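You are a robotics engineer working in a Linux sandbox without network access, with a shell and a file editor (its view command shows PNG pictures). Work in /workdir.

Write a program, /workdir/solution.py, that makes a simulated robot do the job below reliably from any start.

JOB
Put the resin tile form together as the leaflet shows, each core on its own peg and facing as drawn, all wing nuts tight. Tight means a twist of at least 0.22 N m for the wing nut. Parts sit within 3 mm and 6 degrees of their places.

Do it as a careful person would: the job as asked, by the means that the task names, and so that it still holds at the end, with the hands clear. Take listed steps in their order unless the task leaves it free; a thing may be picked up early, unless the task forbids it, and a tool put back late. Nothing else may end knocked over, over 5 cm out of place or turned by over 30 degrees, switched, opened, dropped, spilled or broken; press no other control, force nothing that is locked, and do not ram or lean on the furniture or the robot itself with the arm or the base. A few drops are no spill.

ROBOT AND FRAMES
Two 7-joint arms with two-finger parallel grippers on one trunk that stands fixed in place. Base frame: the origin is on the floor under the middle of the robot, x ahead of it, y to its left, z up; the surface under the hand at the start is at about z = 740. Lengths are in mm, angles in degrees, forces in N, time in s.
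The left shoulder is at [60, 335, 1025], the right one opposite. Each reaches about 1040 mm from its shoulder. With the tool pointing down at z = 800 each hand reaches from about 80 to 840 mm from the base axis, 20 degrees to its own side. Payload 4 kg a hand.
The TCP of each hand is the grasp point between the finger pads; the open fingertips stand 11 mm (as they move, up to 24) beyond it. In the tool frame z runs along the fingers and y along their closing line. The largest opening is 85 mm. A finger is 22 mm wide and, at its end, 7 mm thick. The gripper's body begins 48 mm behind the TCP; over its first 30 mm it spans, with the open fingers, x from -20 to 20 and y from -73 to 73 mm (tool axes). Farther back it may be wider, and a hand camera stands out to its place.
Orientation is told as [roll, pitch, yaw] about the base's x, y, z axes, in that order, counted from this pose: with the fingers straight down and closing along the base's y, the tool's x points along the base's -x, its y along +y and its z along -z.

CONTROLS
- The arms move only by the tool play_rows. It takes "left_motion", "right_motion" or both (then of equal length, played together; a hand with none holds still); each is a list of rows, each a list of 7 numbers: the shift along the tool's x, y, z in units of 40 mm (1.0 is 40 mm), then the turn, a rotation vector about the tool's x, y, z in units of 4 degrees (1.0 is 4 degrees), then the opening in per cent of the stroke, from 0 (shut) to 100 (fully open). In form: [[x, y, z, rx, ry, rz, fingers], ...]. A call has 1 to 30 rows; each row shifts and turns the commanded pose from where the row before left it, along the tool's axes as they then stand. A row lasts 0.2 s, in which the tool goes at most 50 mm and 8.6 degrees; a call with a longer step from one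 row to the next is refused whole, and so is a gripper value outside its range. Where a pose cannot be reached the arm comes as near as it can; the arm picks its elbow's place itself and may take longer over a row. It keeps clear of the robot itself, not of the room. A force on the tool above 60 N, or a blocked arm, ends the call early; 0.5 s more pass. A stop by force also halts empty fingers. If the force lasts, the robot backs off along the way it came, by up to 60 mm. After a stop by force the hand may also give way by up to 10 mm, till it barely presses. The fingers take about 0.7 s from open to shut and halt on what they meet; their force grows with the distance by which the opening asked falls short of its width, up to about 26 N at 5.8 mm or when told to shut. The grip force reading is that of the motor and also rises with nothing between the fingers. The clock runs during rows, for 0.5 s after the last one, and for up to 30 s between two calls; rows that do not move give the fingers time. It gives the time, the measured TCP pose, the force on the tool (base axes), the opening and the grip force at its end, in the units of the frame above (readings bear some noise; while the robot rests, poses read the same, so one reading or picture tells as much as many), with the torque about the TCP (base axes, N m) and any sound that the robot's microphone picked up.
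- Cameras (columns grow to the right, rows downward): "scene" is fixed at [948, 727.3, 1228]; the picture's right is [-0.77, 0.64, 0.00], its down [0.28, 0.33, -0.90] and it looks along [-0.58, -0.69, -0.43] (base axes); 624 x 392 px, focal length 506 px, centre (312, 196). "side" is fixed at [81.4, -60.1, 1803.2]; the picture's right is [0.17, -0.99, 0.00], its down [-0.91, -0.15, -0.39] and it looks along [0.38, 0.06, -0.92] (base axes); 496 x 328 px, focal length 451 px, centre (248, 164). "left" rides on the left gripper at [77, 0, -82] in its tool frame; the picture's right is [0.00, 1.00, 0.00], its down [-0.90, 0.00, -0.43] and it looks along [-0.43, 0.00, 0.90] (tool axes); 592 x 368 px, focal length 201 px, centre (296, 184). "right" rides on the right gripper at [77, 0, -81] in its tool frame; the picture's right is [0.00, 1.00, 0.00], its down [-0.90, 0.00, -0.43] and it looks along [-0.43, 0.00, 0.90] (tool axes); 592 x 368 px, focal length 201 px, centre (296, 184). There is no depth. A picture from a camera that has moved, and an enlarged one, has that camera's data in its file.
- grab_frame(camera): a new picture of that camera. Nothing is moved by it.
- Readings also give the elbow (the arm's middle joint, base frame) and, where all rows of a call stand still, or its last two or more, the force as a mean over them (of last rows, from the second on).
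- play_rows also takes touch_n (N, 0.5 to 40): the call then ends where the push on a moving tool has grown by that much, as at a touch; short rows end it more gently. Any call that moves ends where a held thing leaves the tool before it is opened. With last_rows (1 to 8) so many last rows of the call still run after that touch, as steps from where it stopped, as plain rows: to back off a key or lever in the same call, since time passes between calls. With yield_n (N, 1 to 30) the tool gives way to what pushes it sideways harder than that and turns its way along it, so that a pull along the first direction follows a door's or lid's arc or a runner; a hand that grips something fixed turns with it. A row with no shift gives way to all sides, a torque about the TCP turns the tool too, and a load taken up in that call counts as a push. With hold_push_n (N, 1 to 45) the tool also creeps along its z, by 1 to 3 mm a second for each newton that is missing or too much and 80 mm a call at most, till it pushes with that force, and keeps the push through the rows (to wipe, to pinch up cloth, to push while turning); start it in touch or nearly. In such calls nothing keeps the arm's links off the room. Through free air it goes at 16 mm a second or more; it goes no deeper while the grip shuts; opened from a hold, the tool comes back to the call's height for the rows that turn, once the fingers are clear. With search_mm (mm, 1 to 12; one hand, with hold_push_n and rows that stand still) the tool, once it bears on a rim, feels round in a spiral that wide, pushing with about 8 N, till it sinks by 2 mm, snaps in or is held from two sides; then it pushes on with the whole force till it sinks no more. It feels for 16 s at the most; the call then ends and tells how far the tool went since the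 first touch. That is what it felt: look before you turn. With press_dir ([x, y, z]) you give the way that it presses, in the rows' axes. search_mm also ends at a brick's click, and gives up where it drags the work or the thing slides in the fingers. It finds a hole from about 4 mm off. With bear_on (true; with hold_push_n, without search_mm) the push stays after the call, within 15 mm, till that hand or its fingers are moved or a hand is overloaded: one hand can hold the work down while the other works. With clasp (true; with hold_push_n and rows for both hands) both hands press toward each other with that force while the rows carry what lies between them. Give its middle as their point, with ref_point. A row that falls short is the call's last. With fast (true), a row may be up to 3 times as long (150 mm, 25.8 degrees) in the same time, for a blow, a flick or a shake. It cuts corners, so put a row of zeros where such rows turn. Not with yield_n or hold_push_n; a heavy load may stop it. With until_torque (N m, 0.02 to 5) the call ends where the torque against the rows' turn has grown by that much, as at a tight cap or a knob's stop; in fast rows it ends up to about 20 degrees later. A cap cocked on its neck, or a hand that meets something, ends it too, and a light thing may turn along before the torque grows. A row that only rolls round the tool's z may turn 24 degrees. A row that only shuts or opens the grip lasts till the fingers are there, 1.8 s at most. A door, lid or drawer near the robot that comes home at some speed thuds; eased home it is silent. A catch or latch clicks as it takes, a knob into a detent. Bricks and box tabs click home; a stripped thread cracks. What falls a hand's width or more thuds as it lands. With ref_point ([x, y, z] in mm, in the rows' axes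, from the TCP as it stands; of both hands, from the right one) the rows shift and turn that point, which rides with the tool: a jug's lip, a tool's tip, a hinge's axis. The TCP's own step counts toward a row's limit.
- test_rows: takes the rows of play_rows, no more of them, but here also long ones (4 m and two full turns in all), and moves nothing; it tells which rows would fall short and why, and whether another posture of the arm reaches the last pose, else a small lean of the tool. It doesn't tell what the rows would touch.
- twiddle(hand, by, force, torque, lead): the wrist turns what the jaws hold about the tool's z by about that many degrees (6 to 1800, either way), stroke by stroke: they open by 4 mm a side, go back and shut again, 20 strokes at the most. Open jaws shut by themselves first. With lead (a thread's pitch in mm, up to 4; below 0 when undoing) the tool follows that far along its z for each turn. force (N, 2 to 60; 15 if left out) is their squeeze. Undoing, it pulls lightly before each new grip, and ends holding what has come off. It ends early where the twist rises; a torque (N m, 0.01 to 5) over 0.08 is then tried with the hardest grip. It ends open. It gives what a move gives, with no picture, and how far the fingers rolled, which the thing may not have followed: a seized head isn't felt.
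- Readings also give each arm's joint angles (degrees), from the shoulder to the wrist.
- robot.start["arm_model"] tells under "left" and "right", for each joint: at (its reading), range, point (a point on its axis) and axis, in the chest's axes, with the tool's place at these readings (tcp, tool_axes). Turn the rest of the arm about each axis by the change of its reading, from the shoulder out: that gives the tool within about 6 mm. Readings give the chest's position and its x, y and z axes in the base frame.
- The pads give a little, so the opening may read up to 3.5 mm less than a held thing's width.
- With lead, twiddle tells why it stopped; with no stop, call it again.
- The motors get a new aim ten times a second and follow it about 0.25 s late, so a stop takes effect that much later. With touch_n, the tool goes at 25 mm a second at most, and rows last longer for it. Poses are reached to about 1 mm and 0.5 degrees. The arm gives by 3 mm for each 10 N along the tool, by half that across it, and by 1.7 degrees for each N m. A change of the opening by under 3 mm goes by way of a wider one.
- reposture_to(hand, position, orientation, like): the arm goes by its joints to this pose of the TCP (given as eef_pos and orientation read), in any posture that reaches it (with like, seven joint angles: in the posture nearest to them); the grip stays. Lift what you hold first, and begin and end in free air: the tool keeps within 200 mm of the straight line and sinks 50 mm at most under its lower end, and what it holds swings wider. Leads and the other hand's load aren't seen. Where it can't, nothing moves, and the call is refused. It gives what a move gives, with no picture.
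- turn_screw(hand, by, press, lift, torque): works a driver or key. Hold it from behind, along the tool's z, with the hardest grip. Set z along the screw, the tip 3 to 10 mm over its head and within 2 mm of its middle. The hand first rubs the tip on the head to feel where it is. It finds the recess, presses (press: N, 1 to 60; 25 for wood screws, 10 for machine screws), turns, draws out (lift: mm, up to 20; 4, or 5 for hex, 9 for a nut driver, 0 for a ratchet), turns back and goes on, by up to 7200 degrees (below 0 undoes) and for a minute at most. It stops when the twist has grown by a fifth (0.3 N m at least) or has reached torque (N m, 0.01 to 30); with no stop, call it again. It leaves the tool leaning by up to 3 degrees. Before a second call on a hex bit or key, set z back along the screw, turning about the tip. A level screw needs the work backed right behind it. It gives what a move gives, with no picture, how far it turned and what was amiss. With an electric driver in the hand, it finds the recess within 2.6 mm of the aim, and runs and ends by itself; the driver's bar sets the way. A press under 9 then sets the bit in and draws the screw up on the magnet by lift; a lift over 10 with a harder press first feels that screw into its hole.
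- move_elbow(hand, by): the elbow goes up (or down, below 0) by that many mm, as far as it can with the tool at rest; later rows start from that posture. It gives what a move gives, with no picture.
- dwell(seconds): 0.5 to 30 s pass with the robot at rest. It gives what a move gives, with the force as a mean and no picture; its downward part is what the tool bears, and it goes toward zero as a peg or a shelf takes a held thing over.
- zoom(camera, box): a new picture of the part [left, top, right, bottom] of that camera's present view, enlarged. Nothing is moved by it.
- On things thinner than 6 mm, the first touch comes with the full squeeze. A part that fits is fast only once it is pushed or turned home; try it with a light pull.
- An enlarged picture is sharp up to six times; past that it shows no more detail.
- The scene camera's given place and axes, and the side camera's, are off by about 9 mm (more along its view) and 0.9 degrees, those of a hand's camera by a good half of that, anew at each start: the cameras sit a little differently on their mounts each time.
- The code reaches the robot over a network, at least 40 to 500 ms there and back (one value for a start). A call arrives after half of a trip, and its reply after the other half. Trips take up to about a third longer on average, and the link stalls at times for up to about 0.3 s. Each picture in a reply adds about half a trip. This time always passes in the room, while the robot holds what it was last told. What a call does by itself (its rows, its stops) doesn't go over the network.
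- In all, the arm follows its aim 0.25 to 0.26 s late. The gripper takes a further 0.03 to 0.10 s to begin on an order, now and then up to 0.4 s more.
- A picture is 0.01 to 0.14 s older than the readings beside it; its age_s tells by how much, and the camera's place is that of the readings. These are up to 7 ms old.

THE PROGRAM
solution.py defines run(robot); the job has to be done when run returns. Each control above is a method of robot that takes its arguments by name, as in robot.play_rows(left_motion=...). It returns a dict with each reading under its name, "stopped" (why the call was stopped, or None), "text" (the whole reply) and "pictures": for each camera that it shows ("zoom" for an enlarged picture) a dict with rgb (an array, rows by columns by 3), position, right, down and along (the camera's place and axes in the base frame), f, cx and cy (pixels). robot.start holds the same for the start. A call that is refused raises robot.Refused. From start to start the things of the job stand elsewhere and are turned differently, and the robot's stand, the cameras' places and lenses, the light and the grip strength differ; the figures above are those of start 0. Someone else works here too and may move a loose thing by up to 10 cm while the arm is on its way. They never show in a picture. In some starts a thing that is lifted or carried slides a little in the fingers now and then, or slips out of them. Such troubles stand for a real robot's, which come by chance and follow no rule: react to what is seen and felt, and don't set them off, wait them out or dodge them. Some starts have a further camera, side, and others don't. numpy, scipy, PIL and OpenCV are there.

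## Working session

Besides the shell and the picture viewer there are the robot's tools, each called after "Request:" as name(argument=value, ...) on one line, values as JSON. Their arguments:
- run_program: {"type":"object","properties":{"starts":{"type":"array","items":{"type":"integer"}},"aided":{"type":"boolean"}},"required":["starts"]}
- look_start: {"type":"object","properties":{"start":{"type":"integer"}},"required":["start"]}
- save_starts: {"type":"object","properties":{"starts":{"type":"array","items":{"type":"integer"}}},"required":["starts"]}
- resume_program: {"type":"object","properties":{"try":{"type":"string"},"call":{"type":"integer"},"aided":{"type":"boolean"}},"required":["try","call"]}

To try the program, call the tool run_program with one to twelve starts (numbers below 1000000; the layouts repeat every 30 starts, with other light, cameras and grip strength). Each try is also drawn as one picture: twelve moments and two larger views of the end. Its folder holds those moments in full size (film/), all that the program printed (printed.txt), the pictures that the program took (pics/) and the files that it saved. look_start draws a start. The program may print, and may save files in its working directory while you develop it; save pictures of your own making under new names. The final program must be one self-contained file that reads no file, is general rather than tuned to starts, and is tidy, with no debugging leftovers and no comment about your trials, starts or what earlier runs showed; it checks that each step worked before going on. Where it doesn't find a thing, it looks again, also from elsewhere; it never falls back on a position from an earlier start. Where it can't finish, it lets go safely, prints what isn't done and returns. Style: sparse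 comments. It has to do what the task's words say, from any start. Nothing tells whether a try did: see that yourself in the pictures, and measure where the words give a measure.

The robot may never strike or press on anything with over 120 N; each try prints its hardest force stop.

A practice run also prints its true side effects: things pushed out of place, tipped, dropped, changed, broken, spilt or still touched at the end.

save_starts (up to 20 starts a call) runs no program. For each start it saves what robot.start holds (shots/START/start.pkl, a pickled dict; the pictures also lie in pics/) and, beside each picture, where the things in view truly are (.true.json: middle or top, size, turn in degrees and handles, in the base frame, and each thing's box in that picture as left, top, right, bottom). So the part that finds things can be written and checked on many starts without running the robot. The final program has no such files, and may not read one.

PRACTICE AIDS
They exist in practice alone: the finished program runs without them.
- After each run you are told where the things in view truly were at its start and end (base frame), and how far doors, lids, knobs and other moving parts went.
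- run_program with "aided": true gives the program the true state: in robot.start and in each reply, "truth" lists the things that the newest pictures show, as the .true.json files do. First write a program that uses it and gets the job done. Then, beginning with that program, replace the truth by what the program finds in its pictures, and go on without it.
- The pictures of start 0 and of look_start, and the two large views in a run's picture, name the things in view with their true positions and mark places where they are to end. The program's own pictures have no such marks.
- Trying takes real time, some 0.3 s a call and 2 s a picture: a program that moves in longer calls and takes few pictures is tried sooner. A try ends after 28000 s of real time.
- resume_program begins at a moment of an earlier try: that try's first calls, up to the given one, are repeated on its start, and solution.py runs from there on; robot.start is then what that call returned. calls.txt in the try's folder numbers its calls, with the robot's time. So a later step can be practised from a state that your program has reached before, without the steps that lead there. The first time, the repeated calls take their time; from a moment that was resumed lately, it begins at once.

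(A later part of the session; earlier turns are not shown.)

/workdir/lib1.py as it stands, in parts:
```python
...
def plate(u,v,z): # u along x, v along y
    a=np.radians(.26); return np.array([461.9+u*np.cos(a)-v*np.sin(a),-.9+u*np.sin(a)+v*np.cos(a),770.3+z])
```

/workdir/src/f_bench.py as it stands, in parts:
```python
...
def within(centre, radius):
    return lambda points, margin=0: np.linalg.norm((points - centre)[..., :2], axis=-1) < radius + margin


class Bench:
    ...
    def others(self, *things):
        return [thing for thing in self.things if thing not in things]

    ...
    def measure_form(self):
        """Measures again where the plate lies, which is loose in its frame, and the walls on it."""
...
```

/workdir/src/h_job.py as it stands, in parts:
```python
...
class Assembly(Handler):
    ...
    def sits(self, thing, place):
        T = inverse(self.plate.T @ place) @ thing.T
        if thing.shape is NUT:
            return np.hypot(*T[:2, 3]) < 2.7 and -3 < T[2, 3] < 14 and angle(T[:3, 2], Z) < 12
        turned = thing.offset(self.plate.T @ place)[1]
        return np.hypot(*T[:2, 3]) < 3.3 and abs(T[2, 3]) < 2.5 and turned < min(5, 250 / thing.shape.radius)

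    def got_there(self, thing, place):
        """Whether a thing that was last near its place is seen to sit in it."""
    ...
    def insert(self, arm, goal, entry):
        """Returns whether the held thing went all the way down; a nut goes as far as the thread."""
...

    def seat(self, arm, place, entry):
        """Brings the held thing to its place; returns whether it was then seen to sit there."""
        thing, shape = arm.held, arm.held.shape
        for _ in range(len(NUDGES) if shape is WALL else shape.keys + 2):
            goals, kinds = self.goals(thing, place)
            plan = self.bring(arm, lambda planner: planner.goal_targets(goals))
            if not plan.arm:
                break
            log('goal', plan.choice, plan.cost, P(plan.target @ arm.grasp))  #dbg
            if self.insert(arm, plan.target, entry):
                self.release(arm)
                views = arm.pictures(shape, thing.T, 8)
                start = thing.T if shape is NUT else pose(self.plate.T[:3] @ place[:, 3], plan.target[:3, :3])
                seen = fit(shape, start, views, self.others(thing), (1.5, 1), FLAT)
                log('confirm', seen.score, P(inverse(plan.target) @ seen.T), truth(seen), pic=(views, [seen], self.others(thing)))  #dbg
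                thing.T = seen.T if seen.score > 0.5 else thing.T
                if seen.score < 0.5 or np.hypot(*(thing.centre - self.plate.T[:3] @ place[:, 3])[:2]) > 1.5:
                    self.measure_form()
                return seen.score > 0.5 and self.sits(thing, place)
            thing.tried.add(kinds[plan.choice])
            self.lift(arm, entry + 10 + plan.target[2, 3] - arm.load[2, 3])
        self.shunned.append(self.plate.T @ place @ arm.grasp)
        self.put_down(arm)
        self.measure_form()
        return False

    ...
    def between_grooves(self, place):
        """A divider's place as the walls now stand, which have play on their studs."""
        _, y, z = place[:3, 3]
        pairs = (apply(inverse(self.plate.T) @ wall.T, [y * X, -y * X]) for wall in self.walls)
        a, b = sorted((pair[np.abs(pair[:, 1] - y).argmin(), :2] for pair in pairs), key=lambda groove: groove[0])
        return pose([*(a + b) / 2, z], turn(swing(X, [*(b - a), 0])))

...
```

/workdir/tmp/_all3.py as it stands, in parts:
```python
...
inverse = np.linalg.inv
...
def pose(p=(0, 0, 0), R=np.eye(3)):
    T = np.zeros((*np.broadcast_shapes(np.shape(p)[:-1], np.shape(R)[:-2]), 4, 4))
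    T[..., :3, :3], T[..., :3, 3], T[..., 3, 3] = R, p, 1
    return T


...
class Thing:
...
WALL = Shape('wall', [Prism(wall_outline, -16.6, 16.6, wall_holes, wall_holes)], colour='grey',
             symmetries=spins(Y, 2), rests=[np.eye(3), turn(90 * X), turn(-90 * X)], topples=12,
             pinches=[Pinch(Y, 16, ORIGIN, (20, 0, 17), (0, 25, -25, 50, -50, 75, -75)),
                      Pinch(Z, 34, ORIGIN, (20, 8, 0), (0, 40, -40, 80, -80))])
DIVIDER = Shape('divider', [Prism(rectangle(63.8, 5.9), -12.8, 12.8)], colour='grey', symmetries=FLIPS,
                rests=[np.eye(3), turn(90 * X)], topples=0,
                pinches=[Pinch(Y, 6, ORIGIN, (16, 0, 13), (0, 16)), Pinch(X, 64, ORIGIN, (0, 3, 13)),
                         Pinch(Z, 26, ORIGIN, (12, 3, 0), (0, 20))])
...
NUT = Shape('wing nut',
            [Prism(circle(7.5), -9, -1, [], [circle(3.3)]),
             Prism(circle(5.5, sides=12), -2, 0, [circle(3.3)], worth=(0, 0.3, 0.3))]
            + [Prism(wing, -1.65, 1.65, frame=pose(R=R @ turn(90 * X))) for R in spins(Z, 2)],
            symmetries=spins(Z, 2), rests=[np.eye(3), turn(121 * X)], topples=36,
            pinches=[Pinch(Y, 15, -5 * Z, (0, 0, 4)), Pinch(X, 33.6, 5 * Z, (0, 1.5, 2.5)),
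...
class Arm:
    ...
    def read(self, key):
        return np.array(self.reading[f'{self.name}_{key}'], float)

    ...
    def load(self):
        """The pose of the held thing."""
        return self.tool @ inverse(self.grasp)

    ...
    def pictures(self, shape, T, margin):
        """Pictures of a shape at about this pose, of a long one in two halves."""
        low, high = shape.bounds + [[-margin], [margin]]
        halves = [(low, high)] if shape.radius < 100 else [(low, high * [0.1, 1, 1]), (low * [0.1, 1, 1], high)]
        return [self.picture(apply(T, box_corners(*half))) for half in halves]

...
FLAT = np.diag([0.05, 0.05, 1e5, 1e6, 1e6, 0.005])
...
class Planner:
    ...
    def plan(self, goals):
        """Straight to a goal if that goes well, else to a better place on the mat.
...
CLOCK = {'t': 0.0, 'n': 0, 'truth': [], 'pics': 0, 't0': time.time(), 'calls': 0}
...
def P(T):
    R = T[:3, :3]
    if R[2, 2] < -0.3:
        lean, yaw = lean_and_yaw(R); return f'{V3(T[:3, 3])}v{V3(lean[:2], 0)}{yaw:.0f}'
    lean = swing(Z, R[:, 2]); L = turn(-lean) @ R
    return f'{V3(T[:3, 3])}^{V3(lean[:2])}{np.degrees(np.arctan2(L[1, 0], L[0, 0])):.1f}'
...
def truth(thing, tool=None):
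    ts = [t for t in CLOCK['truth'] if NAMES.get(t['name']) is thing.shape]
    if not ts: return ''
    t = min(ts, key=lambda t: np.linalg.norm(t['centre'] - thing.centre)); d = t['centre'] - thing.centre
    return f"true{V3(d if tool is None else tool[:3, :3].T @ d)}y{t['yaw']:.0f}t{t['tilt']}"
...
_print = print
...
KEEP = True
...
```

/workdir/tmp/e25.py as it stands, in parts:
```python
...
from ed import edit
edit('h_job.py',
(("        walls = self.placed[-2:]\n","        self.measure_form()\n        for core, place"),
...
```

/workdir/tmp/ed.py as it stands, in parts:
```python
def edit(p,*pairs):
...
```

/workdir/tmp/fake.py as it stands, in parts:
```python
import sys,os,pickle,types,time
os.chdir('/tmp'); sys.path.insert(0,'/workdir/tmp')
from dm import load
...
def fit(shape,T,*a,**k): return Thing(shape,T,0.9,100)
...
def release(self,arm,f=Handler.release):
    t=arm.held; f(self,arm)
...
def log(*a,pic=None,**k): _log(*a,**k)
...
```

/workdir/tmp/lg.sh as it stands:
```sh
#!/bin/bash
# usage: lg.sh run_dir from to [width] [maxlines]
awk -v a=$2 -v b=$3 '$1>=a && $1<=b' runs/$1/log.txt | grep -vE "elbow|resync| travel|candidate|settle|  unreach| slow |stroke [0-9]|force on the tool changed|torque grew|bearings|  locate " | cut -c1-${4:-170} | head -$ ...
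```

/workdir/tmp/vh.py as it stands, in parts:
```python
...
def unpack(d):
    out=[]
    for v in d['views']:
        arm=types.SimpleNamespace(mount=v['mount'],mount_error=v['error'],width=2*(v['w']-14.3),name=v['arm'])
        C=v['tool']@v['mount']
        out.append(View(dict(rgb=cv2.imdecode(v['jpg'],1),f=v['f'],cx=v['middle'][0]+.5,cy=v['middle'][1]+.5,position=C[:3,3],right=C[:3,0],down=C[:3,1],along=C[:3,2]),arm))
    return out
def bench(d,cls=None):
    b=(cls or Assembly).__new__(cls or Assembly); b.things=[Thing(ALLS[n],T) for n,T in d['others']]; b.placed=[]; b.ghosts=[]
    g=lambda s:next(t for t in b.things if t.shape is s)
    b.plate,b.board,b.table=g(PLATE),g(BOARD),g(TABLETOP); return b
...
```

```bash
cd /workdir; cat > tmp/e26.py <<'EOF'
import sys; sys.path.insert(0,'/workdir/tmp')
from ed import edit
edit('h_job.py',
("""        self.shunned.append(self.plate.T @ place @ arm.grasp)
""","""        else:
            self.shunned.append(plan.target @ arm.grasp)
"""),
(("""                self.release(arm)
                views = arm.pictures(shape, thing.T, 8)""","            thing.tried.add(kinds"),
"""                self.release(arm)
                return self.confirm(arm, thing, place, plan.target)
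"""),
("""    def seat(self, arm, place, entry):
""","""    def confirm(self, arm, thing, place, target):
        \"\"\"Whether the thing that the hand has just left sits in its place; it may have pushed the form aside.\"\"\"
        shape, middle = thing.shape, self.plate.T[:3] @ place[:, 3]
        views = arm.pictures(shape, thing.T, 8)
        seen = fit(shape, thing.T if shape is NUT else pose(middle, target[:3, :3]), views, self.others(thing), (1.5, 1), FLAT)
        log('confirm', seen.score, P(inverse(target) @ seen.T), truth(seen), pic=(views, [seen], self.others(thing)))  #dbg
        if seen.score > 0.5:
            thing.T = seen.T
        if seen.score < 0.5 or not within(middle, 1.5)(thing.centre):
            self.measure_form()
        return seen.score > 0.5 and self.sits(thing, place)

    def seat(self, arm, place, entry):
"""))
EOF
python tmp/e26.py; python build.py debug; (python tmp/fake.py 2 2>&1 | tail -5) ; cat > tmp/dbg8.py <<'EOF'
exec(open('/workdir/tmp/vh.py').read())
LOGF=sys.stdout; KEEP=False
for n in (41,42,45,46,43):
    d=pickle.load(open(f'/workdir/runs/022_start102/d{n:03d}.pkl','rb')); b=bench(d); views=unpack(d)
    b.placed=[t for t in b.things if t.shape is WALL]
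    for y in (50,0):
        place=b.between_grooves(pose([0,y,21])); t=Thing(DIVIDER,b.plate.T@place); b.close_views=lambda *a:views; CLOCK['truth']=d['truth']
        _print(n,y,P(place),b.got_there(t,place))
EOF
python tmp/dbg8.py
```

```text
2151 lines
start 2 scan 18
The form is put together and the wing nuts are tight.
sim 997 real 78
0 got there? 0.94 [-0.3 -2.2 0.2]^[-0.1 0.2]-0.2 true[-0.0 -0.3 -0.2]y90t0
41 50 [0.3 50.8 21.0]^[0.0 0.0]-0.0 True
0 got there? 0.01 [0.2 -2.6 1.7]^[-5.2 0.4]1.5 true[-0.1 50.0 -1.7]y90t0
41 0 [0.3 0.8 21.0]^[0.0 0.0]-0.0 False
0 got there? 0.96 [0.3 -2.0 0.4]^[0.1 0.2]-0.2 true[-0.6 -0.5 -0.4]y90t0
42 50 [0.3 50.8 21.0]^[0.0 0.0]-0.0 True
0 got there? 0.04 [-1.0 -1.9 4.3]^[6.7 5.7]1.6 true[1.1 49.3 -4.3]y90t0
42 0 [0.3 0.8 21.0]^[0.0 0.0]-0.0 False
0 got there? 0.82 [-0.3 -2.2 -0.0]^[-0.6 -0.0]-0.1 true[0.0 -0.4 0.1]y90t0
45 50 [0.3 50.8 21.0]^[0.0 0.0]-0.0 True
0 got there? 0.01 [0.4 -0.6 -0.3]^[2.5 5.2]0.4 true[-0.4 48.0 0.3]y90t0
45 0 [0.3 0.8 21.0]^[0.0 0.0]-0.0 False
0 got there? 0.83 [-0.5 -1.9 -0.0]^[-0.5 -0.1]-0.0 true[0.2 -0.7 0.1]y90t0
46 50 [0.3 50.8 21.0]^[0.0 0.0]-0.0 True
0 got there? 0.00 [0.0 0.0 0.0]^[0.0 0.0]-0.0 true[0.1 47.5 0.0]y90t0
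46 0 [0.3 0.8 21.0]^[0.0 0.0]-0.0 False
0 got there? 0.84 [0.2 -1.7 -0.3]^[-0.6 0.0]-0.0 true[-0.5 -0.8 0.3]y90t0
43 50 [0.3 50.8 21.0]^[0.0 0.0]-0.0 True
0 got there? 0.07 [-1.6 -0.0 5.3]^[-5.3 1.5]0.1 true[1.7 47.5 -5.2]y90t0
43 0 [0.3 0.8 21.0]^[0.0 0.0]-0.0 False
```

```bash
cd /workdir; rm -rf src_023; cp -r src src_023; rm -rf runs/01[0-5]_*/pics runs/00*/pics
```

```text
(no output)
```

Request:
run_program(starts=[118,121,124,126,128,130,132,139,143,145,146,149], aided=true)

```text
start 118: the program ran to its end; ended at 3046 s after 1362 calls; force stops 0; side effects: none; picture: runs/023_start118/film.png
truly, at the start (base frame, mm): floor liner middle [542.0, 265.0, 766.0], turned 0.0 degrees; grooved wall middle [542.0, 145.0, 772.0], turned 0.0 degrees; clamp bar middle [428.0, 425.0, 745.0], turned -143.0 degrees; grooved wall middle [542.0, 197.0, 772.0], turned 0.0 degrees; clamp bar middle [621.0, 381.0, 751.0], turned 89.0 degrees; divider middle [637.0, -255.0, 768.0], turned -90.0 degrees; divider middle [637.0, -297.0, 768.0], turned -90.0 degrees; divider middle [637.0, -339.0, 768.0], turned -90.0 degrees; divider middle [637.0, -381.0, 768.0], turned -90.0 degrees; divider middle [637.0, -423.0, 768.0], turned -90.0 degrees; red triangle core middle [731.0, -328.0, 748.0], turned 96.0 degrees; green round core middle [361.0, -340.0, 760.0], turned -100.0 degrees; yellow diamond core middle [468.0, -171.0, 775.0], turned -114.0 degrees; blue cross core middle [423.0, -515.0, 755.0], turned -169.0 degrees; wing nut middle [392.0, -168.0, 764.0], turned -77.0 degrees; wing nut middle [654.0, -457.0, 764.0], turned -168.0 degrees
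truly, at the end (base frame, mm): floor liner middle [563.0, -49.0, 774.0], turned -90.0 degrees; grooved wall middle [599.0, -50.0, 787.0], turned 90.0 degrees; clamp bar middle [428.0, 425.0, 745.0], turned -143.0 degrees; grooved wall middle [526.0, -50.0, 787.0], turned -90.0 degrees; clamp bar middle [621.0, 381.0, 751.0], turned 90.0 degrees; divider middle [562.0, 50.0, 791.0], turned -90.0 degrees; divider middle [563.0, -1.0, 791.0], turned -90.0 degrees; divider middle [562.0, -50.0, 791.0], turned -90.0 degrees; divider middle [562.0, -100.0, 791.0], turned -90.0 degrees; divider middle [561.0, -150.0, 791.0], turned -90.0 degrees; red triangle core middle [562.0, 23.0, 798.0], turned -90.0 degrees; green round core middle [562.0, -25.0, 798.0], turned -89.0 degrees; yellow diamond core middle [563.0, -74.0, 798.0], turned 90.0 degrees; blue cross core middle [562.0, -124.0, 798.0], turned 179.0 degrees; wing nut middle [392.0, -168.0, 764.0], turned -77.0 degrees; wing nut middle [654.0, -457.0, 764.0], turned -168.0 degrees
Stopped: a clamp bar could not be put in its place
Not done: 2 x clamp bar, 4 x wing nut.

start 121: the program ran to its end; ended at 2215 s after 1153 calls; force stops 0; side effects: none; picture: runs/023_start121/film.png
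truly, at the start (base frame, mm): floor liner middle [592.0, 365.0, 766.0], turned 0.0 degrees; grooved wall middle [644.0, 527.0, 757.0], turned 170.0 degrees; clamp bar middle [464.0, 133.0, 760.0], turned -109.0 degrees; grooved wall middle [705.0, 298.0, 772.0], turned -7.0 degrees; clamp bar middle [695.0, 242.0, 760.0], turned 99.0 degrees; divider middle [687.0, -155.0, 768.0], turned -90.0 degrees; divider middle [687.0, -197.0, 768.0], turned -90.0 degrees; divider middle [687.0, -239.0, 768.0], turned -90.0 degrees; divider middle [687.0, -281.0, 768.0], turned -90.0 degrees; divider middle [687.0, -323.0, 768.0], turned -90.0 degrees; red triangle core middle [449.0, -96.0, 775.0], turned -122.0 degrees; green round core middle [493.0, -144.0, 775.0], turned -156.0 degrees; yellow diamond core middle [418.0, -394.0, 760.0], turned -61.0 degrees; blue cross core middle [436.0, -259.0, 775.0], turned -147.0 degrees; wing nut middle [495.0, -415.0, 749.0], turned -95.0 degrees; wing nut middle [618.0, -239.0, 764.0], turned -155.0 degrees
truly, at the end (base frame, mm): floor liner middle [611.0, 52.0, 774.0], turned -90.0 degrees; grooved wall middle [575.0, 50.0, 787.0], turned 90.0 degrees; clamp bar middle [611.0, -67.0, 809.0], turned 91.0 degrees; grooved wall middle [648.0, 50.0, 787.0], turned 90.0 degrees; clamp bar middle [611.0, 169.0, 809.0], turned 90.0 degrees; divider middle [611.0, 150.0, 791.0], turned -89.0 degrees; divider middle [611.0, 101.0, 791.0], turned -90.0 degrees; divider middle [611.0, 50.0, 791.0], turned -89.0 degrees; divider middle [611.0, 0.0, 791.0], turned -89.0 degrees; divider middle [613.0, -50.0, 791.0], turned -89.0 degrees; red triangle core middle [611.0, 124.0, 798.0], turned -89.0 degrees; green round core middle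 [611.0, 77.0, 798.0], turned -88.0 degrees; yellow diamond core middle [611.0, 27.0, 798.0], turned -90.0 degrees; blue cross core middle [611.0, -23.0, 798.0], turned -90.0 degrees; wing nut middle [576.0, -66.0, 823.0], turned 23.0 degrees; wing nut middle [575.0, 168.0, 823.0], turned 21.0 degrees
The form is put together and the wing nuts are tight.

start 124: the program ran to its end; ended at 2164 s after 1128 calls; force stops 0; side effects: none; picture: runs/023_start124/film.png
truly, at the start (base frame, mm): floor liner middle [492.0, 315.0, 766.0], turned 0.0 degrees; grooved wall middle [492.0, 195.0, 772.0], turned 0.0 degrees; clamp bar middle [478.0, 455.0, 754.0], turned -14.0 degrees; grooved wall middle [492.0, 247.0, 772.0], turned 0.0 degrees; clamp bar middle [668.0, 335.0, 745.0], turned 5.0 degrees; divider middle [587.0, -205.0, 768.0], turned -90.0 degrees; divider middle [587.0, -247.0, 768.0], turned -90.0 degrees; divider middle [587.0, -289.0, 768.0], turned -90.0 degrees; divider middle [587.0, -331.0, 768.0], turned -90.0 degrees; divider middle [587.0, -373.0, 768.0], turned -90.0 degrees; red triangle core middle [600.0, -131.0, 775.0], turned 165.0 degrees; green round core middle [681.0, -460.0, 753.0], turned -179.0 degrees; yellow diamond core middle [315.0, -385.0, 760.0], turned 58.0 degrees; blue cross core middle [355.0, -479.0, 760.0], turned -174.0 degrees; wing nut middle [471.0, -271.0, 764.0], turned 155.0 degrees; wing nut middle [602.0, -53.0, 764.0], turned 126.0 degrees
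truly, at the end (base frame, mm): floor liner middle [512.0, 1.0, 774.0], turned -90.0 degrees; grooved wall middle [549.0, 0.0, 787.0], turned 90.0 degrees; clamp bar middle [511.0, -117.0, 809.0], turned -90.0 degrees; grooved wall middle [475.0, 1.0, 787.0], turned -90.0 degrees; clamp bar middle [512.0, 118.0, 809.0], turned -89.0 degrees; divider middle [513.0, 101.0, 791.0], turned -91.0 degrees; divider middle [511.0, 50.0, 791.0], turned 89.0 degrees; divider middle [512.0, 0.0, 791.0], turned 89.0 degrees; divider middle [512.0, -50.0, 791.0], turned 89.0 degrees; divider middle [512.0, -100.0, 791.0], turned 89.0 degrees; red triangle core middle [512.0, 72.0, 798.0], turned -91.0 degrees; green round core middle [513.0, 26.0, 798.0], turned -180.0 degrees; yellow diamond core middle [512.0, -23.0, 798.0], turned 180.0 degrees; blue cross core middle [512.0, -74.0, 798.0], turned -89.0 degrees; wing nut middle [477.0, 118.0, 823.0], turned -8.0 degrees; wing nut middle [549.0, 118.0, 823.0], turned 174.0 degrees
The form is put together and the wing nuts are tight.

start 126: the program ran to its end; ended at 1834 s after 965 calls; force stops 0; side effects: none; picture: runs/023_start126/film.png
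truly, at the start (base frame, mm): floor liner middle [492.0, 265.0, 766.0], turned 0.0 degrees; grooved wall middle [492.0, 145.0, 772.0], turned 0.0 degrees; clamp bar middle [664.0, 246.0, 757.0], turned -138.0 degrees; grooved wall middle [383.0, -82.0, 772.0], turned 100.0 degrees; clamp bar middle [586.0, 426.0, 745.0], turned -115.0 degrees; divider middle [587.0, -255.0, 768.0], turned -90.0 degrees; divider middle [587.0, -297.0, 768.0], turned -90.0 degrees; divider middle [587.0, -339.0, 768.0], turned -90.0 degrees; divider middle [587.0, -381.0, 768.0], turned -90.0 degrees; divider middle [587.0, -423.0, 768.0], turned -90.0 degrees; red triangle core middle [685.0, -436.0, 760.0], turned 68.0 degrees; green round core middle [360.0, -259.0, 775.0], turned 145.0 degrees; yellow diamond core middle [568.0, -521.0, 760.0], turned 28.0 degrees; blue cross core middle [516.0, -433.0, 775.0], turned -66.0 degrees; wing nut middle [355.0, -530.0, 749.0], turned 131.0 degrees; wing nut middle [372.0, -329.0, 764.0], turned -166.0 degrees
truly, at the end (base frame, mm): floor liner middle [512.0, -49.0, 774.0], turned -90.0 degrees; grooved wall middle [475.0, -49.0, 787.0], turned -90.0 degrees; clamp bar middle [511.0, 68.0, 809.0], turned -91.0 degrees; grooved wall middle [549.0, -48.0, 787.0], turned 90.0 degrees; clamp bar middle [511.0, -165.0, 809.0], turned 90.0 degrees; divider middle [511.0, 51.0, 791.0], turned -89.0 degrees; divider middle [511.0, 1.0, 791.0], turned -89.0 degrees; divider middle [513.0, -49.0, 791.0], turned -89.0 degrees; divider middle [513.0, -99.0, 791.0], turned -89.0 degrees; divider middle [514.0, -149.0, 791.0], turned -89.0 degrees; red triangle core middle [511.0, 24.0, 798.0], turned -90.0 degrees; green round core middle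 [511.0, -24.0, 798.0], turned -89.0 degrees; yellow diamond core middle [513.0, -73.0, 798.0], turned -90.0 degrees; blue cross core middle [513.0, -123.0, 798.0], turned 90.0 degrees; wing nut middle [476.0, -166.0, 823.0], turned -4.0 degrees; wing nut middle [476.0, 68.0, 823.0], turned -125.0 degrees
The form is put together and the wing nuts are tight.

start 128: the program ran to its end; ended at 2101 s after 1147 calls; force stops 0; side effects: none; picture: runs/023_start128/film.png
truly, at the start (base frame, mm): floor liner middle [542.0, 365.0, 766.0], turned 0.0 degrees; grooved wall middle [542.0, 245.0, 772.0], turned 0.0 degrees; clamp bar middle [437.0, 514.0, 745.0], turned 75.0 degrees; grooved wall middle [542.0, 297.0, 772.0], turned 0.0 degrees; clamp bar middle [535.0, 455.0, 760.0], turned -23.0 degrees; divider middle [637.0, -155.0, 768.0], turned -90.0 degrees; divider middle [637.0, -197.0, 768.0], turned -90.0 degrees; divider middle [637.0, -239.0, 768.0], turned -90.0 degrees; divider middle [637.0, -281.0, 768.0], turned -90.0 degrees; divider middle [637.0, -323.0, 768.0], turned -90.0 degrees; red triangle core middle [658.0, -15.0, 775.0], turned -157.0 degrees; green round core middle [407.0, 50.0, 775.0], turned -170.0 degrees; yellow diamond core middle [671.0, -401.0, 760.0], turned -159.0 degrees; blue cross core middle [376.0, -400.0, 760.0], turned 120.0 degrees; wing nut middle [719.0, -358.0, 746.0], turned -112.0 degrees; wing nut middle [411.0, -201.0, 764.0], turned 149.0 degrees
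truly, at the end (base frame, mm): floor liner middle [561.0, 50.0, 774.0], turned -90.0 degrees; grooved wall middle [598.0, 48.0, 787.0], turned 90.0 degrees; clamp bar middle [561.0, -68.0, 809.0], turned 89.0 degrees; grooved wall middle [524.0, 49.0, 787.0], turned -90.0 degrees; clamp bar middle [560.0, 167.0, 809.0], turned 90.0 degrees; divider middle [560.0, 148.0, 791.0], turned 90.0 degrees; divider middle [560.0, 98.0, 791.0], turned -91.0 degrees; divider middle [559.0, 49.0, 791.0], turned -91.0 degrees; divider middle [559.0, -2.0, 791.0], turned -91.0 degrees; divider middle [560.0, -51.0, 791.0], turned -91.0 degrees; red triangle core middle [561.0, 121.0, 798.0], turned -90.0 degrees; green round core middle [562.0, 74.0, 798.0], turned 180.0 degrees; yellow diamond core middle [560.0, 24.0, 798.0], turned 90.0 degrees; blue cross core middle [560.0, -26.0, 798.0], turned 180.0 degrees; wing nut middle [597.0, -68.0, 823.0], turned -3.0 degrees; wing nut middle [597.0, 166.0, 823.0], turned -153.0 degrees
The form is put together and the wing nuts are tight.

start 130: the program ran to its end; ended at 2477 s after 1354 calls; force stops 0; side effects: none; picture: runs/023_start130/film.png
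truly, at the start (base frame, mm): floor liner middle [492.0, 365.0, 766.0], turned 0.0 degrees; grooved wall middle [338.0, -7.0, 772.0], turned -77.0 degrees; clamp bar middle [511.0, 489.0, 756.0], turned -146.0 degrees; grooved wall middle [664.0, 123.0, 757.0], turned -92.0 degrees; clamp bar middle [678.0, 360.0, 755.0], turned -70.0 degrees; divider middle [587.0, -155.0, 768.0], turned -90.0 degrees; divider middle [587.0, -197.0, 768.0], turned -90.0 degrees; divider middle [587.0, -239.0, 768.0], turned -90.0 degrees; divider middle [587.0, -281.0, 768.0], turned -90.0 degrees; divider middle [587.0, -323.0, 768.0], turned -90.0 degrees; red triangle core middle [449.0, -352.0, 775.0], turned 9.0 degrees; green round core middle [519.0, -400.0, 760.0], turned 144.0 degrees; yellow diamond core middle [356.0, -233.0, 775.0], turned 33.0 degrees; blue cross core middle [694.0, -250.0, 754.0], turned 179.0 degrees; wing nut middle [677.0, -91.0, 746.0], turned 80.0 degrees; wing nut middle [339.0, -278.0, 764.0], turned -163.0 degrees
truly, at the end (base frame, mm): floor liner middle [511.0, 50.0, 774.0], turned -90.0 degrees; grooved wall middle [474.0, 50.0, 787.0], turned -90.0 degrees; clamp bar middle [511.0, -68.0, 809.0], turned -90.0 degrees; grooved wall middle [548.0, 49.0, 787.0], turned 90.0 degrees; clamp bar middle [510.0, 166.0, 809.0], turned -91.0 degrees; divider middle [512.0, 149.0, 791.0], turned 90.0 degrees; divider middle [511.0, 100.0, 791.0], turned 90.0 degrees; divider middle [511.0, 49.0, 791.0], turned 89.0 degrees; divider middle [510.0, 0.0, 791.0], turned 90.0 degrees; divider middle [511.0, -50.0, 791.0], turned -90.0 degrees; red triangle core middle [510.0, 121.0, 798.0], turned -90.0 degrees; green round core middle [511.0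, 74.0, 798.0], turned -90.0 degrees; yellow diamond core middle [510.0, 25.0, 798.0], turned 0.0 degrees; blue cross core middle [510.0, -26.0, 798.0], turned 90.0 degrees; wing nut middle [547.0, 166.0, 823.0], turned -138.0 degrees; wing nut middle [475.0, 166.0, 823.0], turned -11.0 degrees
The form is put together and the wing nuts are tight.

start 132: the program ran to its end; ended at 1962 s after 1024 calls; force stops 0; side effects: none; picture: runs/023_start132/film.png
truly, at the start (base frame, mm): floor liner middle [542.0, 315.0, 766.0], turned 0.0 degrees; grooved wall middle [736.0, 186.0, 756.0], turned 99.0 degrees; clamp bar middle [445.0, 462.0, 745.0], turned -108.0 degrees; grooved wall middle [540.0, 247.0, 772.0], turned 0.0 degrees; clamp bar middle [679.0, 405.0, 760.0], turned -59.0 degrees; divider middle [637.0, -205.0, 768.0], turned -90.0 degrees; divider middle [637.0, -247.0, 768.0], turned -90.0 degrees; divider middle [637.0, -289.0, 768.0], turned -90.0 degrees; divider middle [637.0, -331.0, 768.0], turned -90.0 degrees; divider middle [637.0, -373.0, 768.0], turned -90.0 degrees; red triangle core middle [403.0, -275.0, 775.0], turned 49.0 degrees; green round core middle [721.0, -321.0, 760.0], turned 112.0 degrees; yellow diamond core middle [435.0, -490.0, 760.0], turned 110.0 degrees; blue cross core middle [502.0, -483.0, 760.0], turned -103.0 degrees; wing nut middle [441.0, -50.0, 764.0], turned -21.0 degrees; wing nut middle [694.0, -139.0, 764.0], turned -4.0 degrees
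truly, at the end (base frame, mm): floor liner middle [563.0, 0.0, 774.0], turned -90.0 degrees; grooved wall middle [600.0, -1.0, 787.0], turned 90.0 degrees; clamp bar middle [563.0, -117.0, 809.0], turned 90.0 degrees; grooved wall middle [526.0, 0.0, 787.0], turned -90.0 degrees; clamp bar middle [563.0, 117.0, 809.0], turned -91.0 degrees; divider middle [564.0, 100.0, 791.0], turned -91.0 degrees; divider middle [564.0, 49.0, 791.0], turned -91.0 degrees; divider middle [564.0, -1.0, 791.0], turned -91.0 degrees; divider middle [564.0, -50.0, 791.0], turned -90.0 degrees; divider middle [564.0, -101.0, 791.0], turned -91.0 degrees; red triangle core middle [562.0, 73.0, 798.0], turned -90.0 degrees; green round core middle [562.0, 25.0, 798.0], turned -179.0 degrees; yellow diamond core middle [563.0, -24.0, 798.0], turned 0.0 degrees; blue cross core middle [563.0, -75.0, 798.0], turned -90.0 degrees; wing nut middle [599.0, 117.0, 823.0], turned 145.0 degrees; wing nut middle [527.0, 118.0, 823.0], turned -128.0 degrees
The form is put together and the wing nuts are tight.

start 139: the program ran to its end; ended at 2016 s after 1131 calls; force stops 0; side effects: none; picture: runs/023_start139/film.png
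truly, at the start (base frame, mm): floor liner middle [492.0, 415.0, 766.0], turned 0.0 degrees; grooved wall middle [492.0, 295.0, 772.0], turned 0.0 degrees; clamp bar middle [370.0, 553.0, 753.0], turned 59.0 degrees; grooved wall middle [512.0, 328.0, 772.0], turned 179.0 degrees; clamp bar middle [612.0, 533.0, 756.0], turned -119.0 degrees; divider middle [587.0, -105.0, 768.0], turned -90.0 degrees; divider middle [587.0, -147.0, 768.0], turned -90.0 degrees; divider middle [587.0, -189.0, 768.0], turned -90.0 degrees; divider middle [587.0, -231.0, 768.0], turned -90.0 degrees; divider middle [587.0, -273.0, 768.0], turned -90.0 degrees; red triangle core middle [690.0, -309.0, 752.0], turned -179.0 degrees; green round core middle [313.0, 111.0, 760.0], turned -26.0 degrees; yellow diamond core middle [369.0, -187.0, 775.0], turned 42.0 degrees; blue cross core middle [349.0, -43.0, 775.0], turned -148.0 degrees; wing nut middle [414.0, 169.0, 764.0], turned -36.0 degrees; wing nut middle [380.0, -370.0, 749.0], turned -16.0 degrees
truly, at the end (base frame, mm): floor liner middle [511.0, 100.0, 774.0], turned -91.0 degrees; grooved wall middle [549.0, 100.0, 787.0], turned 89.0 degrees; clamp bar middle [510.0, -18.0, 809.0], turned -91.0 degrees; grooved wall middle [475.0, 100.0, 787.0], turned -91.0 degrees; clamp bar middle [513.0, 217.0, 809.0], turned 90.0 degrees; divider middle [513.0, 200.0, 791.0], turned 90.0 degrees; divider middle [512.0, 150.0, 791.0], turned 91.0 degrees; divider middle [511.0, 99.0, 791.0], turned -90.0 degrees; divider middle [512.0, 49.0, 791.0], turned -90.0 degrees; divider middle [512.0, -1.0, 791.0], turned -90.0 degrees; red triangle core middle [512.0, 172.0, 798.0], turned -93.0 degrees; green round core middle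 [512.0, 125.0, 798.0], turned 1.0 degrees; yellow diamond core middle [511.0, 76.0, 798.0], turned 180.0 degrees; blue cross core middle [511.0, 24.0, 798.0], turned -91.0 degrees; wing nut middle [549.0, 217.0, 823.0], turned -100.0 degrees; wing nut middle [475.0, -17.0, 823.0], turned 25.0 degrees
The form is put together and the wing nuts are tight.

start 143: the program ran to its end; ended at 2016 s after 1112 calls; force stops 0; side effects: none; picture: runs/023_start143/film.png
truly, at the start (base frame, mm): floor liner middle [492.0, 415.0, 766.0], turned 0.0 degrees; grooved wall middle [642.0, 136.0, 772.0], turned -101.0 degrees; clamp bar middle [389.0, 168.0, 760.0], turned -151.0 degrees; grooved wall middle [551.0, 576.0, 757.0], turned 167.0 degrees; clamp bar middle [624.0, 330.0, 760.0], turned 89.0 degrees; divider middle [587.0, -105.0, 768.0], turned -90.0 degrees; divider middle [587.0, -147.0, 768.0], turned -90.0 degrees; divider middle [587.0, -189.0, 768.0], turned -90.0 degrees; divider middle [587.0, -231.0, 768.0], turned -90.0 degrees; divider middle [587.0, -273.0, 768.0], turned -90.0 degrees; red triangle core middle [311.0, -96.0, 760.0], turned -117.0 degrees; green round core middle [365.0, -62.0, 775.0], turned 0.0 degrees; yellow diamond core middle [682.0, -229.0, 760.0], turned -169.0 degrees; blue cross core middle [524.0, -234.0, 775.0], turned -161.0 degrees; wing nut middle [448.0, -97.0, 764.0], turned 4.0 degrees; wing nut middle [334.0, -199.0, 764.0], turned -155.0 degrees
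truly, at the end (base frame, mm): floor liner middle [512.0, 99.0, 774.0], turned -90.0 degrees; grooved wall middle [549.0, 100.0, 787.0], turned 90.0 degrees; clamp bar middle [514.0, 215.0, 809.0], turned -90.0 degrees; grooved wall middle [476.0, 100.0, 787.0], turned -90.0 degrees; clamp bar middle [511.0, -17.0, 809.0], turned 90.0 degrees; divider middle [513.0, 199.0, 791.0], turned 90.0 degrees; divider middle [511.0, 149.0, 791.0], turned -90.0 degrees; divider middle [513.0, 99.0, 791.0], turned -90.0 degrees; divider middle [513.0, 49.0, 791.0], turned -90.0 degrees; divider middle [513.0, 1.0, 791.0], turned -90.0 degrees; red triangle core middle [513.0, 171.0, 798.0], turned -90.0 degrees; green round core middle [512.0, 124.0, 798.0], turned 89.0 degrees; yellow diamond core middle [512.0, 74.0, 798.0], turned 179.0 degrees; blue cross core middle [512.0, 24.0, 798.0], turned 178.0 degrees; wing nut middle [549.0, 216.0, 823.0], turned 147.0 degrees; wing nut middle [548.0, -18.0, 823.0], turned -98.0 degrees
The form is put together and the wing nuts are tight.

start 145: the program ran to its end; ended at 1848 s after 998 calls; force stops 0; side effects: none; picture: runs/023_start145/film.png
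truly, at the start (base frame, mm): floor liner middle [492.0, 265.0, 766.0], turned 0.0 degrees; grooved wall middle [492.0, 145.0, 772.0], turned 0.0 degrees; clamp bar middle [373.0, 422.0, 745.0], turned 145.0 degrees; grooved wall middle [492.0, 197.0, 772.0], turned 0.0 degrees; clamp bar middle [537.0, 379.0, 758.0], turned 4.0 degrees; divider middle [587.0, -255.0, 768.0], turned -90.0 degrees; divider middle [587.0, -297.0, 768.0], turned -90.0 degrees; divider middle [587.0, -339.0, 768.0], turned -90.0 degrees; divider middle [587.0, -381.0, 768.0], turned -90.0 degrees; divider middle [587.0, -423.0, 768.0], turned -90.0 degrees; red triangle core middle [332.0, -193.0, 775.0], turned -172.0 degrees; green round core middle [389.0, -28.0, 775.0], turned 95.0 degrees; yellow diamond core middle [488.0, -384.0, 775.0], turned 151.0 degrees; blue cross core middle [672.0, -332.0, 760.0], turned -49.0 degrees; wing nut middle [392.0, -95.0, 764.0], turned 95.0 degrees; wing nut middle [485.0, -251.0, 764.0], turned -17.0 degrees
truly, at the end (base frame, mm): floor liner middle [511.0, -51.0, 774.0], turned -90.0 degrees; grooved wall middle [548.0, -51.0, 787.0], turned 90.0 degrees; clamp bar middle [511.0, -168.0, 809.0], turned -90.0 degrees; grooved wall middle [475.0, -51.0, 787.0], turned -90.0 degrees; clamp bar middle [511.0, 65.0, 809.0], turned 90.0 degrees; divider middle [512.0, 48.0, 791.0], turned -90.0 degrees; divider middle [512.0, -2.0, 791.0], turned -90.0 degrees; divider middle [512.0, -52.0, 791.0], turned -91.0 degrees; divider middle [512.0, -101.0, 791.0], turned -90.0 degrees; divider middle [512.0, -151.0, 791.0], turned -91.0 degrees; red triangle core middle [512.0, 21.0, 798.0], turned -90.0 degrees; green round core middle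 [511.0, -25.0, 798.0], turned 1.0 degrees; yellow diamond core middle [512.0, -76.0, 798.0], turned -90.0 degrees; blue cross core middle [512.0, -126.0, 798.0], turned -90.0 degrees; wing nut middle [548.0, 66.0, 823.0], turned -66.0 degrees; wing nut middle [476.0, 66.0, 823.0], turned -123.0 degrees
The form is put together and the wing nuts are tight.

start 146: the program ran to its end; ended at 2271 s after 1261 calls; force stops 0; side effects: none; picture: runs/023_start146/film.png
truly, at the start (base frame, mm): floor liner middle [542.0, 265.0, 766.0], turned 0.0 degrees; grooved wall middle [396.0, 87.0, 772.0], turned 87.0 degrees; clamp bar middle [572.0, 207.0, 760.0], turned -95.0 degrees; grooved wall middle [608.0, 400.0, 757.0], turned 175.0 degrees; clamp bar middle [576.0, 160.0, 760.0], turned -100.0 degrees; divider middle [637.0, -255.0, 768.0], turned -90.0 degrees; divider middle [637.0, -297.0, 768.0], turned -90.0 degrees; divider middle [637.0, -339.0, 768.0], turned -90.0 degrees; divider middle [637.0, -381.0, 768.0], turned -90.0 degrees; divider middle [637.0, -423.0, 768.0], turned -90.0 degrees; red triangle core middle [394.0, -236.0, 775.0], turned 137.0 degrees; green round core middle [455.0, -402.0, 775.0], turned 16.0 degrees; yellow diamond core middle [714.0, -409.0, 760.0], turned 130.0 degrees; blue cross core middle [682.0, -189.0, 775.0], turned -3.0 degrees; wing nut middle [419.0, -286.0, 764.0], turned 163.0 degrees; wing nut middle [411.0, -498.0, 749.0], turned 47.0 degrees
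truly, at the end (base frame, mm): floor liner middle [561.0, -48.0, 774.0], turned -90.0 degrees; grooved wall middle [597.0, -49.0, 787.0], turned 90.0 degrees; clamp bar middle [562.0, -166.0, 809.0], turned 90.0 degrees; grooved wall middle [525.0, -48.0, 787.0], turned -90.0 degrees; clamp bar middle [562.0, 69.0, 809.0], turned -90.0 degrees; divider middle [561.0, 52.0, 791.0], turned -90.0 degrees; divider middle [561.0, 2.0, 791.0], turned -91.0 degrees; divider middle [561.0, -48.0, 791.0], turned 89.0 degrees; divider middle [560.0, -98.0, 791.0], turned -91.0 degrees; divider middle [561.0, -148.0, 791.0], turned -91.0 degrees; red triangle core middle [561.0, 24.0, 798.0], turned -90.0 degrees; green round core middle [561.0, -23.0, 798.0], turned -90.0 degrees; yellow diamond core middle [562.0, -73.0, 798.0], turned 180.0 degrees; blue cross core middle [561.0, -123.0, 798.0], turned 180.0 degrees; wing nut middle [597.0, 68.0, 823.0], turned 111.0 degrees; wing nut middle [525.0, -165.0, 823.0], turned -68.0 degrees
The form is put together and the wing nuts are tight.

start 149: the program ran to its end; ended at 2951 s after 1449 calls; force stops 0; side effects: none; picture: runs/023_start149/film.png
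truly, at the start (base frame, mm): floor liner middle [592.0, 415.0, 766.0], turned 0.0 degrees; grooved wall middle [593.0, 336.0, 772.0], turned 14.0 degrees; clamp bar middle [522.0, 488.0, 760.0], turned -90.0 degrees; grooved wall middle [532.0, 565.0, 757.0], turned 166.0 degrees; clamp bar middle [764.0, 417.0, 755.0], turned -160.0 degrees; divider middle [687.0, -105.0, 768.0], turned -90.0 degrees; divider middle [687.0, -147.0, 768.0], turned -90.0 degrees; divider middle [687.0, -189.0, 768.0], turned -90.0 degrees; divider middle [687.0, -231.0, 768.0], turned -90.0 degrees; divider middle [687.0, -273.0, 768.0], turned -90.0 degrees; red triangle core middle [436.0, -67.0, 775.0], turned 152.0 degrees; green round core middle [712.0, -368.0, 760.0], turned -163.0 degrees; yellow diamond core middle [575.0, -123.0, 775.0], turned 7.0 degrees; blue cross core middle [551.0, -370.0, 760.0], turned -55.0 degrees; wing nut middle [604.0, -224.0, 764.0], turned -44.0 degrees; wing nut middle [734.0, 73.0, 764.0], turned -54.0 degrees
truly, at the end (base frame, mm): floor liner middle [610.0, 102.0, 774.0], turned -90.0 degrees; grooved wall middle [648.0, 101.0, 787.0], turned 90.0 degrees; clamp bar middle [610.0, -15.0, 809.0], turned -90.0 degrees; grooved wall middle [575.0, 101.0, 787.0], turned -90.0 degrees; clamp bar middle [611.0, 219.0, 809.0], turned -90.0 degrees; divider middle [610.0, 201.0, 791.0], turned 90.0 degrees; divider middle [610.0, 151.0, 791.0], turned -90.0 degrees; divider middle [611.0, 101.0, 791.0], turned 90.0 degrees; divider middle [610.0, 51.0, 791.0], turned -90.0 degrees; divider middle [612.0, 1.0, 791.0], turned -89.0 degrees; red triangle core middle [611.0, 173.0, 798.0], turned -90.0 degrees; green round core middle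 [611.0, 126.0, 798.0], turned -179.0 degrees; yellow diamond core middle [611.0, 77.0, 798.0], turned 0.0 degrees; blue cross core middle [610.0, 27.0, 798.0], turned 0.0 degrees; wing nut middle [647.0, -16.0, 823.0], turned 21.0 degrees; wing nut middle [647.0, 218.0, 823.0], turned -36.0 degrees
The form is put together and the wing nuts are tight.
```

```bash
cd /workdir; t=$(grep -m1 '===== clamp bar' runs/023_start118/log.txt | cut -d' ' -f1); tmp/lg.sh 023_start118 $t 9999 200 60
```

```text
1668 form [0.7 0.0 0.0]^[0.0 0.0]0.1 0.83 #98
1668  part [36.9 -1.1 17.0]^[-0.0 -0.0]90.0 0.85
1668  part [-36.4 -0.9 17.0]^[0.0 -0.0]-90.2 0.79
1668 ===== clamp bar [0.00 117.00 39.00] 0
1685 located clamp bar [620.0 382.8 751.5]v[-46 1]179 0.83 moved (1.46 0.84) true[1.0 -1.8 -0.5]y89t46 #99
1685 drag [620.0 382.8 787.0]v[0 0]180 [10.42 59.09 0.00] 0.07
1717 dragged [631.3 439.0 763.6]v[-0 -0]180 F[-1.3 -2.5 6.3]T[-0.05 0.02 0.03]
1719 ===== clamp bar [0.00 117.00 39.00] 1
1728 NOT located clamp bar 14 0.00 #100
1741 located clamp bar [619.4 386.2 754.4]^[105.0 -0.0]0.3 0.60 moved (56.89 28.79) true[1.6 -5.2 -3.4]y90t44 #101
1753 located clamp bar [619.7 382.5 750.7]v[-45 0]180 0.78 moved (5.15 30.09) true[1.3 -1.5 0.3]y90t44 #102
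1764 located clamp bar [620.0 382.6 751.2]v[-45 0]180 0.79 moved (0.56 0.05) true[1.0 -1.6 -0.2]y90t44 #103
1764 drag [620.0 382.6 786.5]v[0 -0]180 [38.57 45.96 0.00] 0.31
1785 dragged [657.3 427.1 763.8]v[-0 0]180 F[-2.2 -2.9 6.1]T[-0.02 0.05 0.02]
1786 ===== clamp bar [0.00 117.00 39.00] 2
1795 NOT located clamp bar 14 0.13 #104
1809 located clamp bar [619.9 386.3 754.8]^[103.6 -0.6]-0.3 0.63 moved (57.44 31.39) true[1.1 -5.3 -3.8]y90t45 #105
1822 located clamp bar [620.3 382.4 751.1]v[-46 0]180 0.82 moved (5.40 30.24) true[0.7 -1.4 -0.1]y90t45 #106
1833 located clamp bar [620.3 382.4 751.1]v[-46 0]180 0.80 moved (0.07 0.04) true[0.7 -1.4 -0.1]y90t45 #107
1833 drag [620.3 382.4 786.5]v[0 0]180 [10.42 59.09 0.00] 0.30
1853 dragged [631.3 438.9 763.8]v[-0 -0]180 F[-0.8 -2.8 6.1]T[-0.07 0.05 0.01]
1855 ===== clamp bar [0.00 117.00 39.00] 3
1864 NOT located clamp bar 14 0.04 #108
1877 located clamp bar [619.8 386.2 754.9]^[103.3 -0.7]-0.7 0.67 moved (56.51 30.62) true[1.2 -5.2 -3.9]y90t45 #109
1889 located clamp bar [620.0 382.4 751.1]v[-46 0]180 0.81 moved (5.39 30.84) true[1.0 -1.4 -0.1]y90t45 #110
1901 located clamp bar [620.1 382.3 751.1]v[-46 0]180 0.81 moved (0.12 0.02) true[0.9 -1.3 -0.1]y90t45 #111
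1901 drag [620.1 382.3 786.4]v[-0 0]180 [10.42 59.09 0.00] 0.33
1921 dragged [630.8 438.8 763.6]v[-0 0]180 F[-0.6 -2.7 6.3]T[-0.08 0.03 0.02]
1923 ===== clamp bar [0.00 117.00 39.00] 4
1932 NOT located clamp bar 14 0.04 #112
1945 located clamp bar [620.1 382.3 747.9]v[-40 -0]179 0.63 moved (60.11 5.89) true[0.9 -1.3 3.1]y90t45 #113
1959 located clamp bar [620.2 382.5 750.6]v[-46 0]180 0.82 moved (2.73 5.55) true[0.8 -1.5 0.4]y90t45 #114
1971 located clamp bar [620.3 382.4 750.9]v[-46 0]180 0.81 moved (0.40 0.32) true[0.7 -1.4 0.1]y90t45 #115
1971 drag [620.3 382.4 786.3]v[-0 -0]180 [10.42 59.09 0.00] 0.41
1992 dragged [631.5 439.6 763.7]v[0 -0]-180 F[-1.3 -3.0 6.3]T[-0.06 0.05 0.00]
1993 ===== clamp bar [0.00 117.00 39.00] 5
2002 NOT located clamp bar 14 0.03 #116
2017 located clamp bar [619.5 386.1 754.9]^[104.6 -0.5]-0.5 0.57 moved (56.63 29.49) true[1.5 -5.1 -3.9]y90t45 #117
2029 located clamp bar [620.1 382.1 750.8]v[-43 0]180 0.77 moved (5.66 32.19) true[0.9 -1.1 0.2]y90t45 #118
2041 located clamp bar [620.2 382.3 750.7]v[-46 0]180 0.81 moved (0.17 2.55) true[0.8 -1.3 0.3]y90t45 #119
2041 drag [620.2 382.3 786.1]v[-0 -0]180 [10.42 59.09 0.00] 0.50
2063 dragged [630.6 439.1 763.8]v[0 0]-180 F[-1.2 -2.7 6.2]T[-0.09 0.03 0.00]
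2065 ===== clamp bar [0.00 117.00 39.00] 6
2074 NOT located clamp bar 14 0.05 #120
2088 located clamp bar [619.4 386.3 755.0]^[103.5 -0.6]-1.0 0.64 moved (56.34 30.79) true[1.6 -5.3 -4.0]y90t45 #121
2100 located clamp bar [620.2 382.3 751.1]v[-46 0]180 0.81 moved (5.58 30.61) true[0.8 -1.3 -0.1]y90t45 #122
2112 located clamp bar [620.3 382.2 750.7]v[-46 0]180 0.79 moved (0.47 0.08) true[0.7 -1.2 0.3]y90t45 #123
2112 drag [620.3 382.2 786.0]v[0 -0]180 [10.42 59.09 0.00] 0.52
2135 dragged [631.3 438.0 763.7]v[-0 -0]180 F[-0.4 -3.8 6.8]T[-0.05 0.08 0.04]
2136 ===== clamp bar [0.00 117.00 39.00] 7
2145 NOT located clamp bar 14 0.05 #124
2160 located clamp bar [620.2 382.1 749.0]v[-41 0]180 0.63 moved (60.15 4.66) true[0.8 -1.1 2.0]y90t45 #125
2173 located clamp bar [620.3 382.3 750.8]v[-43 0]180 0.85 moved (1.78 2.25) true[0.7 -1.3 0.2]y90t45 #126
2185 located clamp bar [620.1 382.3 751.0]v[-46 0]180 0.79 moved (0.23 2.44) true[0.9 -1.3 0.0]y90t45 #127
2185 drag [620.1 382.3 786.3]v[-0 0]180 [10.42 59.09 0.00] 0.38
2207 dragged [631.6 439.3 763.8]v[-0 -0]-180 F[-0.9 -2.8 5.5]T[-0.08 0.05 0.01]
2208 ===== clamp bar [0.00 117.00 39.00] 8
2218 NOT located clamp bar 14 0.09 #128
2232 located clamp bar [619.5 386.0 755.3]^[103.5 -0.5]-0.6 0.64 moved (56.66 30.64) true[1.5 -5.0 -4.3]y90t45 #129
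2244 located clamp bar [620.3 382.5 751.1]v[-46 0]180 0.82 moved (5.58 30.77) true[0.7 -1.5 -0.1]y90t45 #130
```

```bash
cd /workdir; for r in runs/023_*; do echo "$(basename $r): $(grep '=====' $r/log.txt | awk '{k=$NF; $1="";$2=""; sub(/\[.*/,""); if (k>1) printf "%s:%d ", $0, k}' | tr -s ' ' | cut -c1-150) || $(grep PRINT $r/log.txt | sed -E 's/^[0-9]+ PRINT //; s/stopped in row [0-9]+ \([a-z]+ hand\): //; s/;.*//' | grep -v 'The form' | sort | uniq -c | tr -s ' ' | tr '\n' '|' | cut -c1-330)"; done
```

```text
023_start118:  red core :2 red core :3 red core :4 red core :5 red core :6 red core :7 clamp bar :2 clamp bar :3 clamp bar :4 clamp bar :5 clamp bar :6 clamp bar :7 ||  1 Not done: 2 x clamp bar, 4 x wing nut.| 1 Stopped: a clamp bar could not be put in its place| 4 red core: the held thing left the tool|
023_start121:  wall :2 wing nut :2  ||  1 wall: the held thing left the tool|
023_start124:  divider :2 green core :2  ||  1 divider: the fingers did not close on it| 1 divider: the held thing left the tool| 1 green core: it seems to have been moved|
023_start126:  || 
023_start128:  green core :2 wing nut :2  ||  1 yellow core: the held thing left the tool|
023_start130:  blue core :2 wing nut :2 wing nut :3 wing nut :4 wing nut :5 wing nut :6 wing nut :7 wing nut :8 wing nut :9 wing nut :10 wing nut :2  ||  1 blue core: it seems to have been moved| 1 wing nut: the held thing left the tool|
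023_start132:  || 
023_start139:  wing nut :2  || 
023_start143:  || 
023_start145:  green core :2  ||  1 green core: it seems to have been moved|
023_start146:  green core :2 wing nut :2 wing nut :3 wing nut :4  ||  1 divider: a divider is not where it was| 1 wing nut: it seems to have been moved| 1 wing nut: the held thing left the tool|
023_start149:  liner :2 liner :3 liner :4 liner :5 liner :6 divider :2  ||  1 divider: the held thing left the tool| 3 liner: the held thing left the tool| 1 wall: the held thing left the tool|
```

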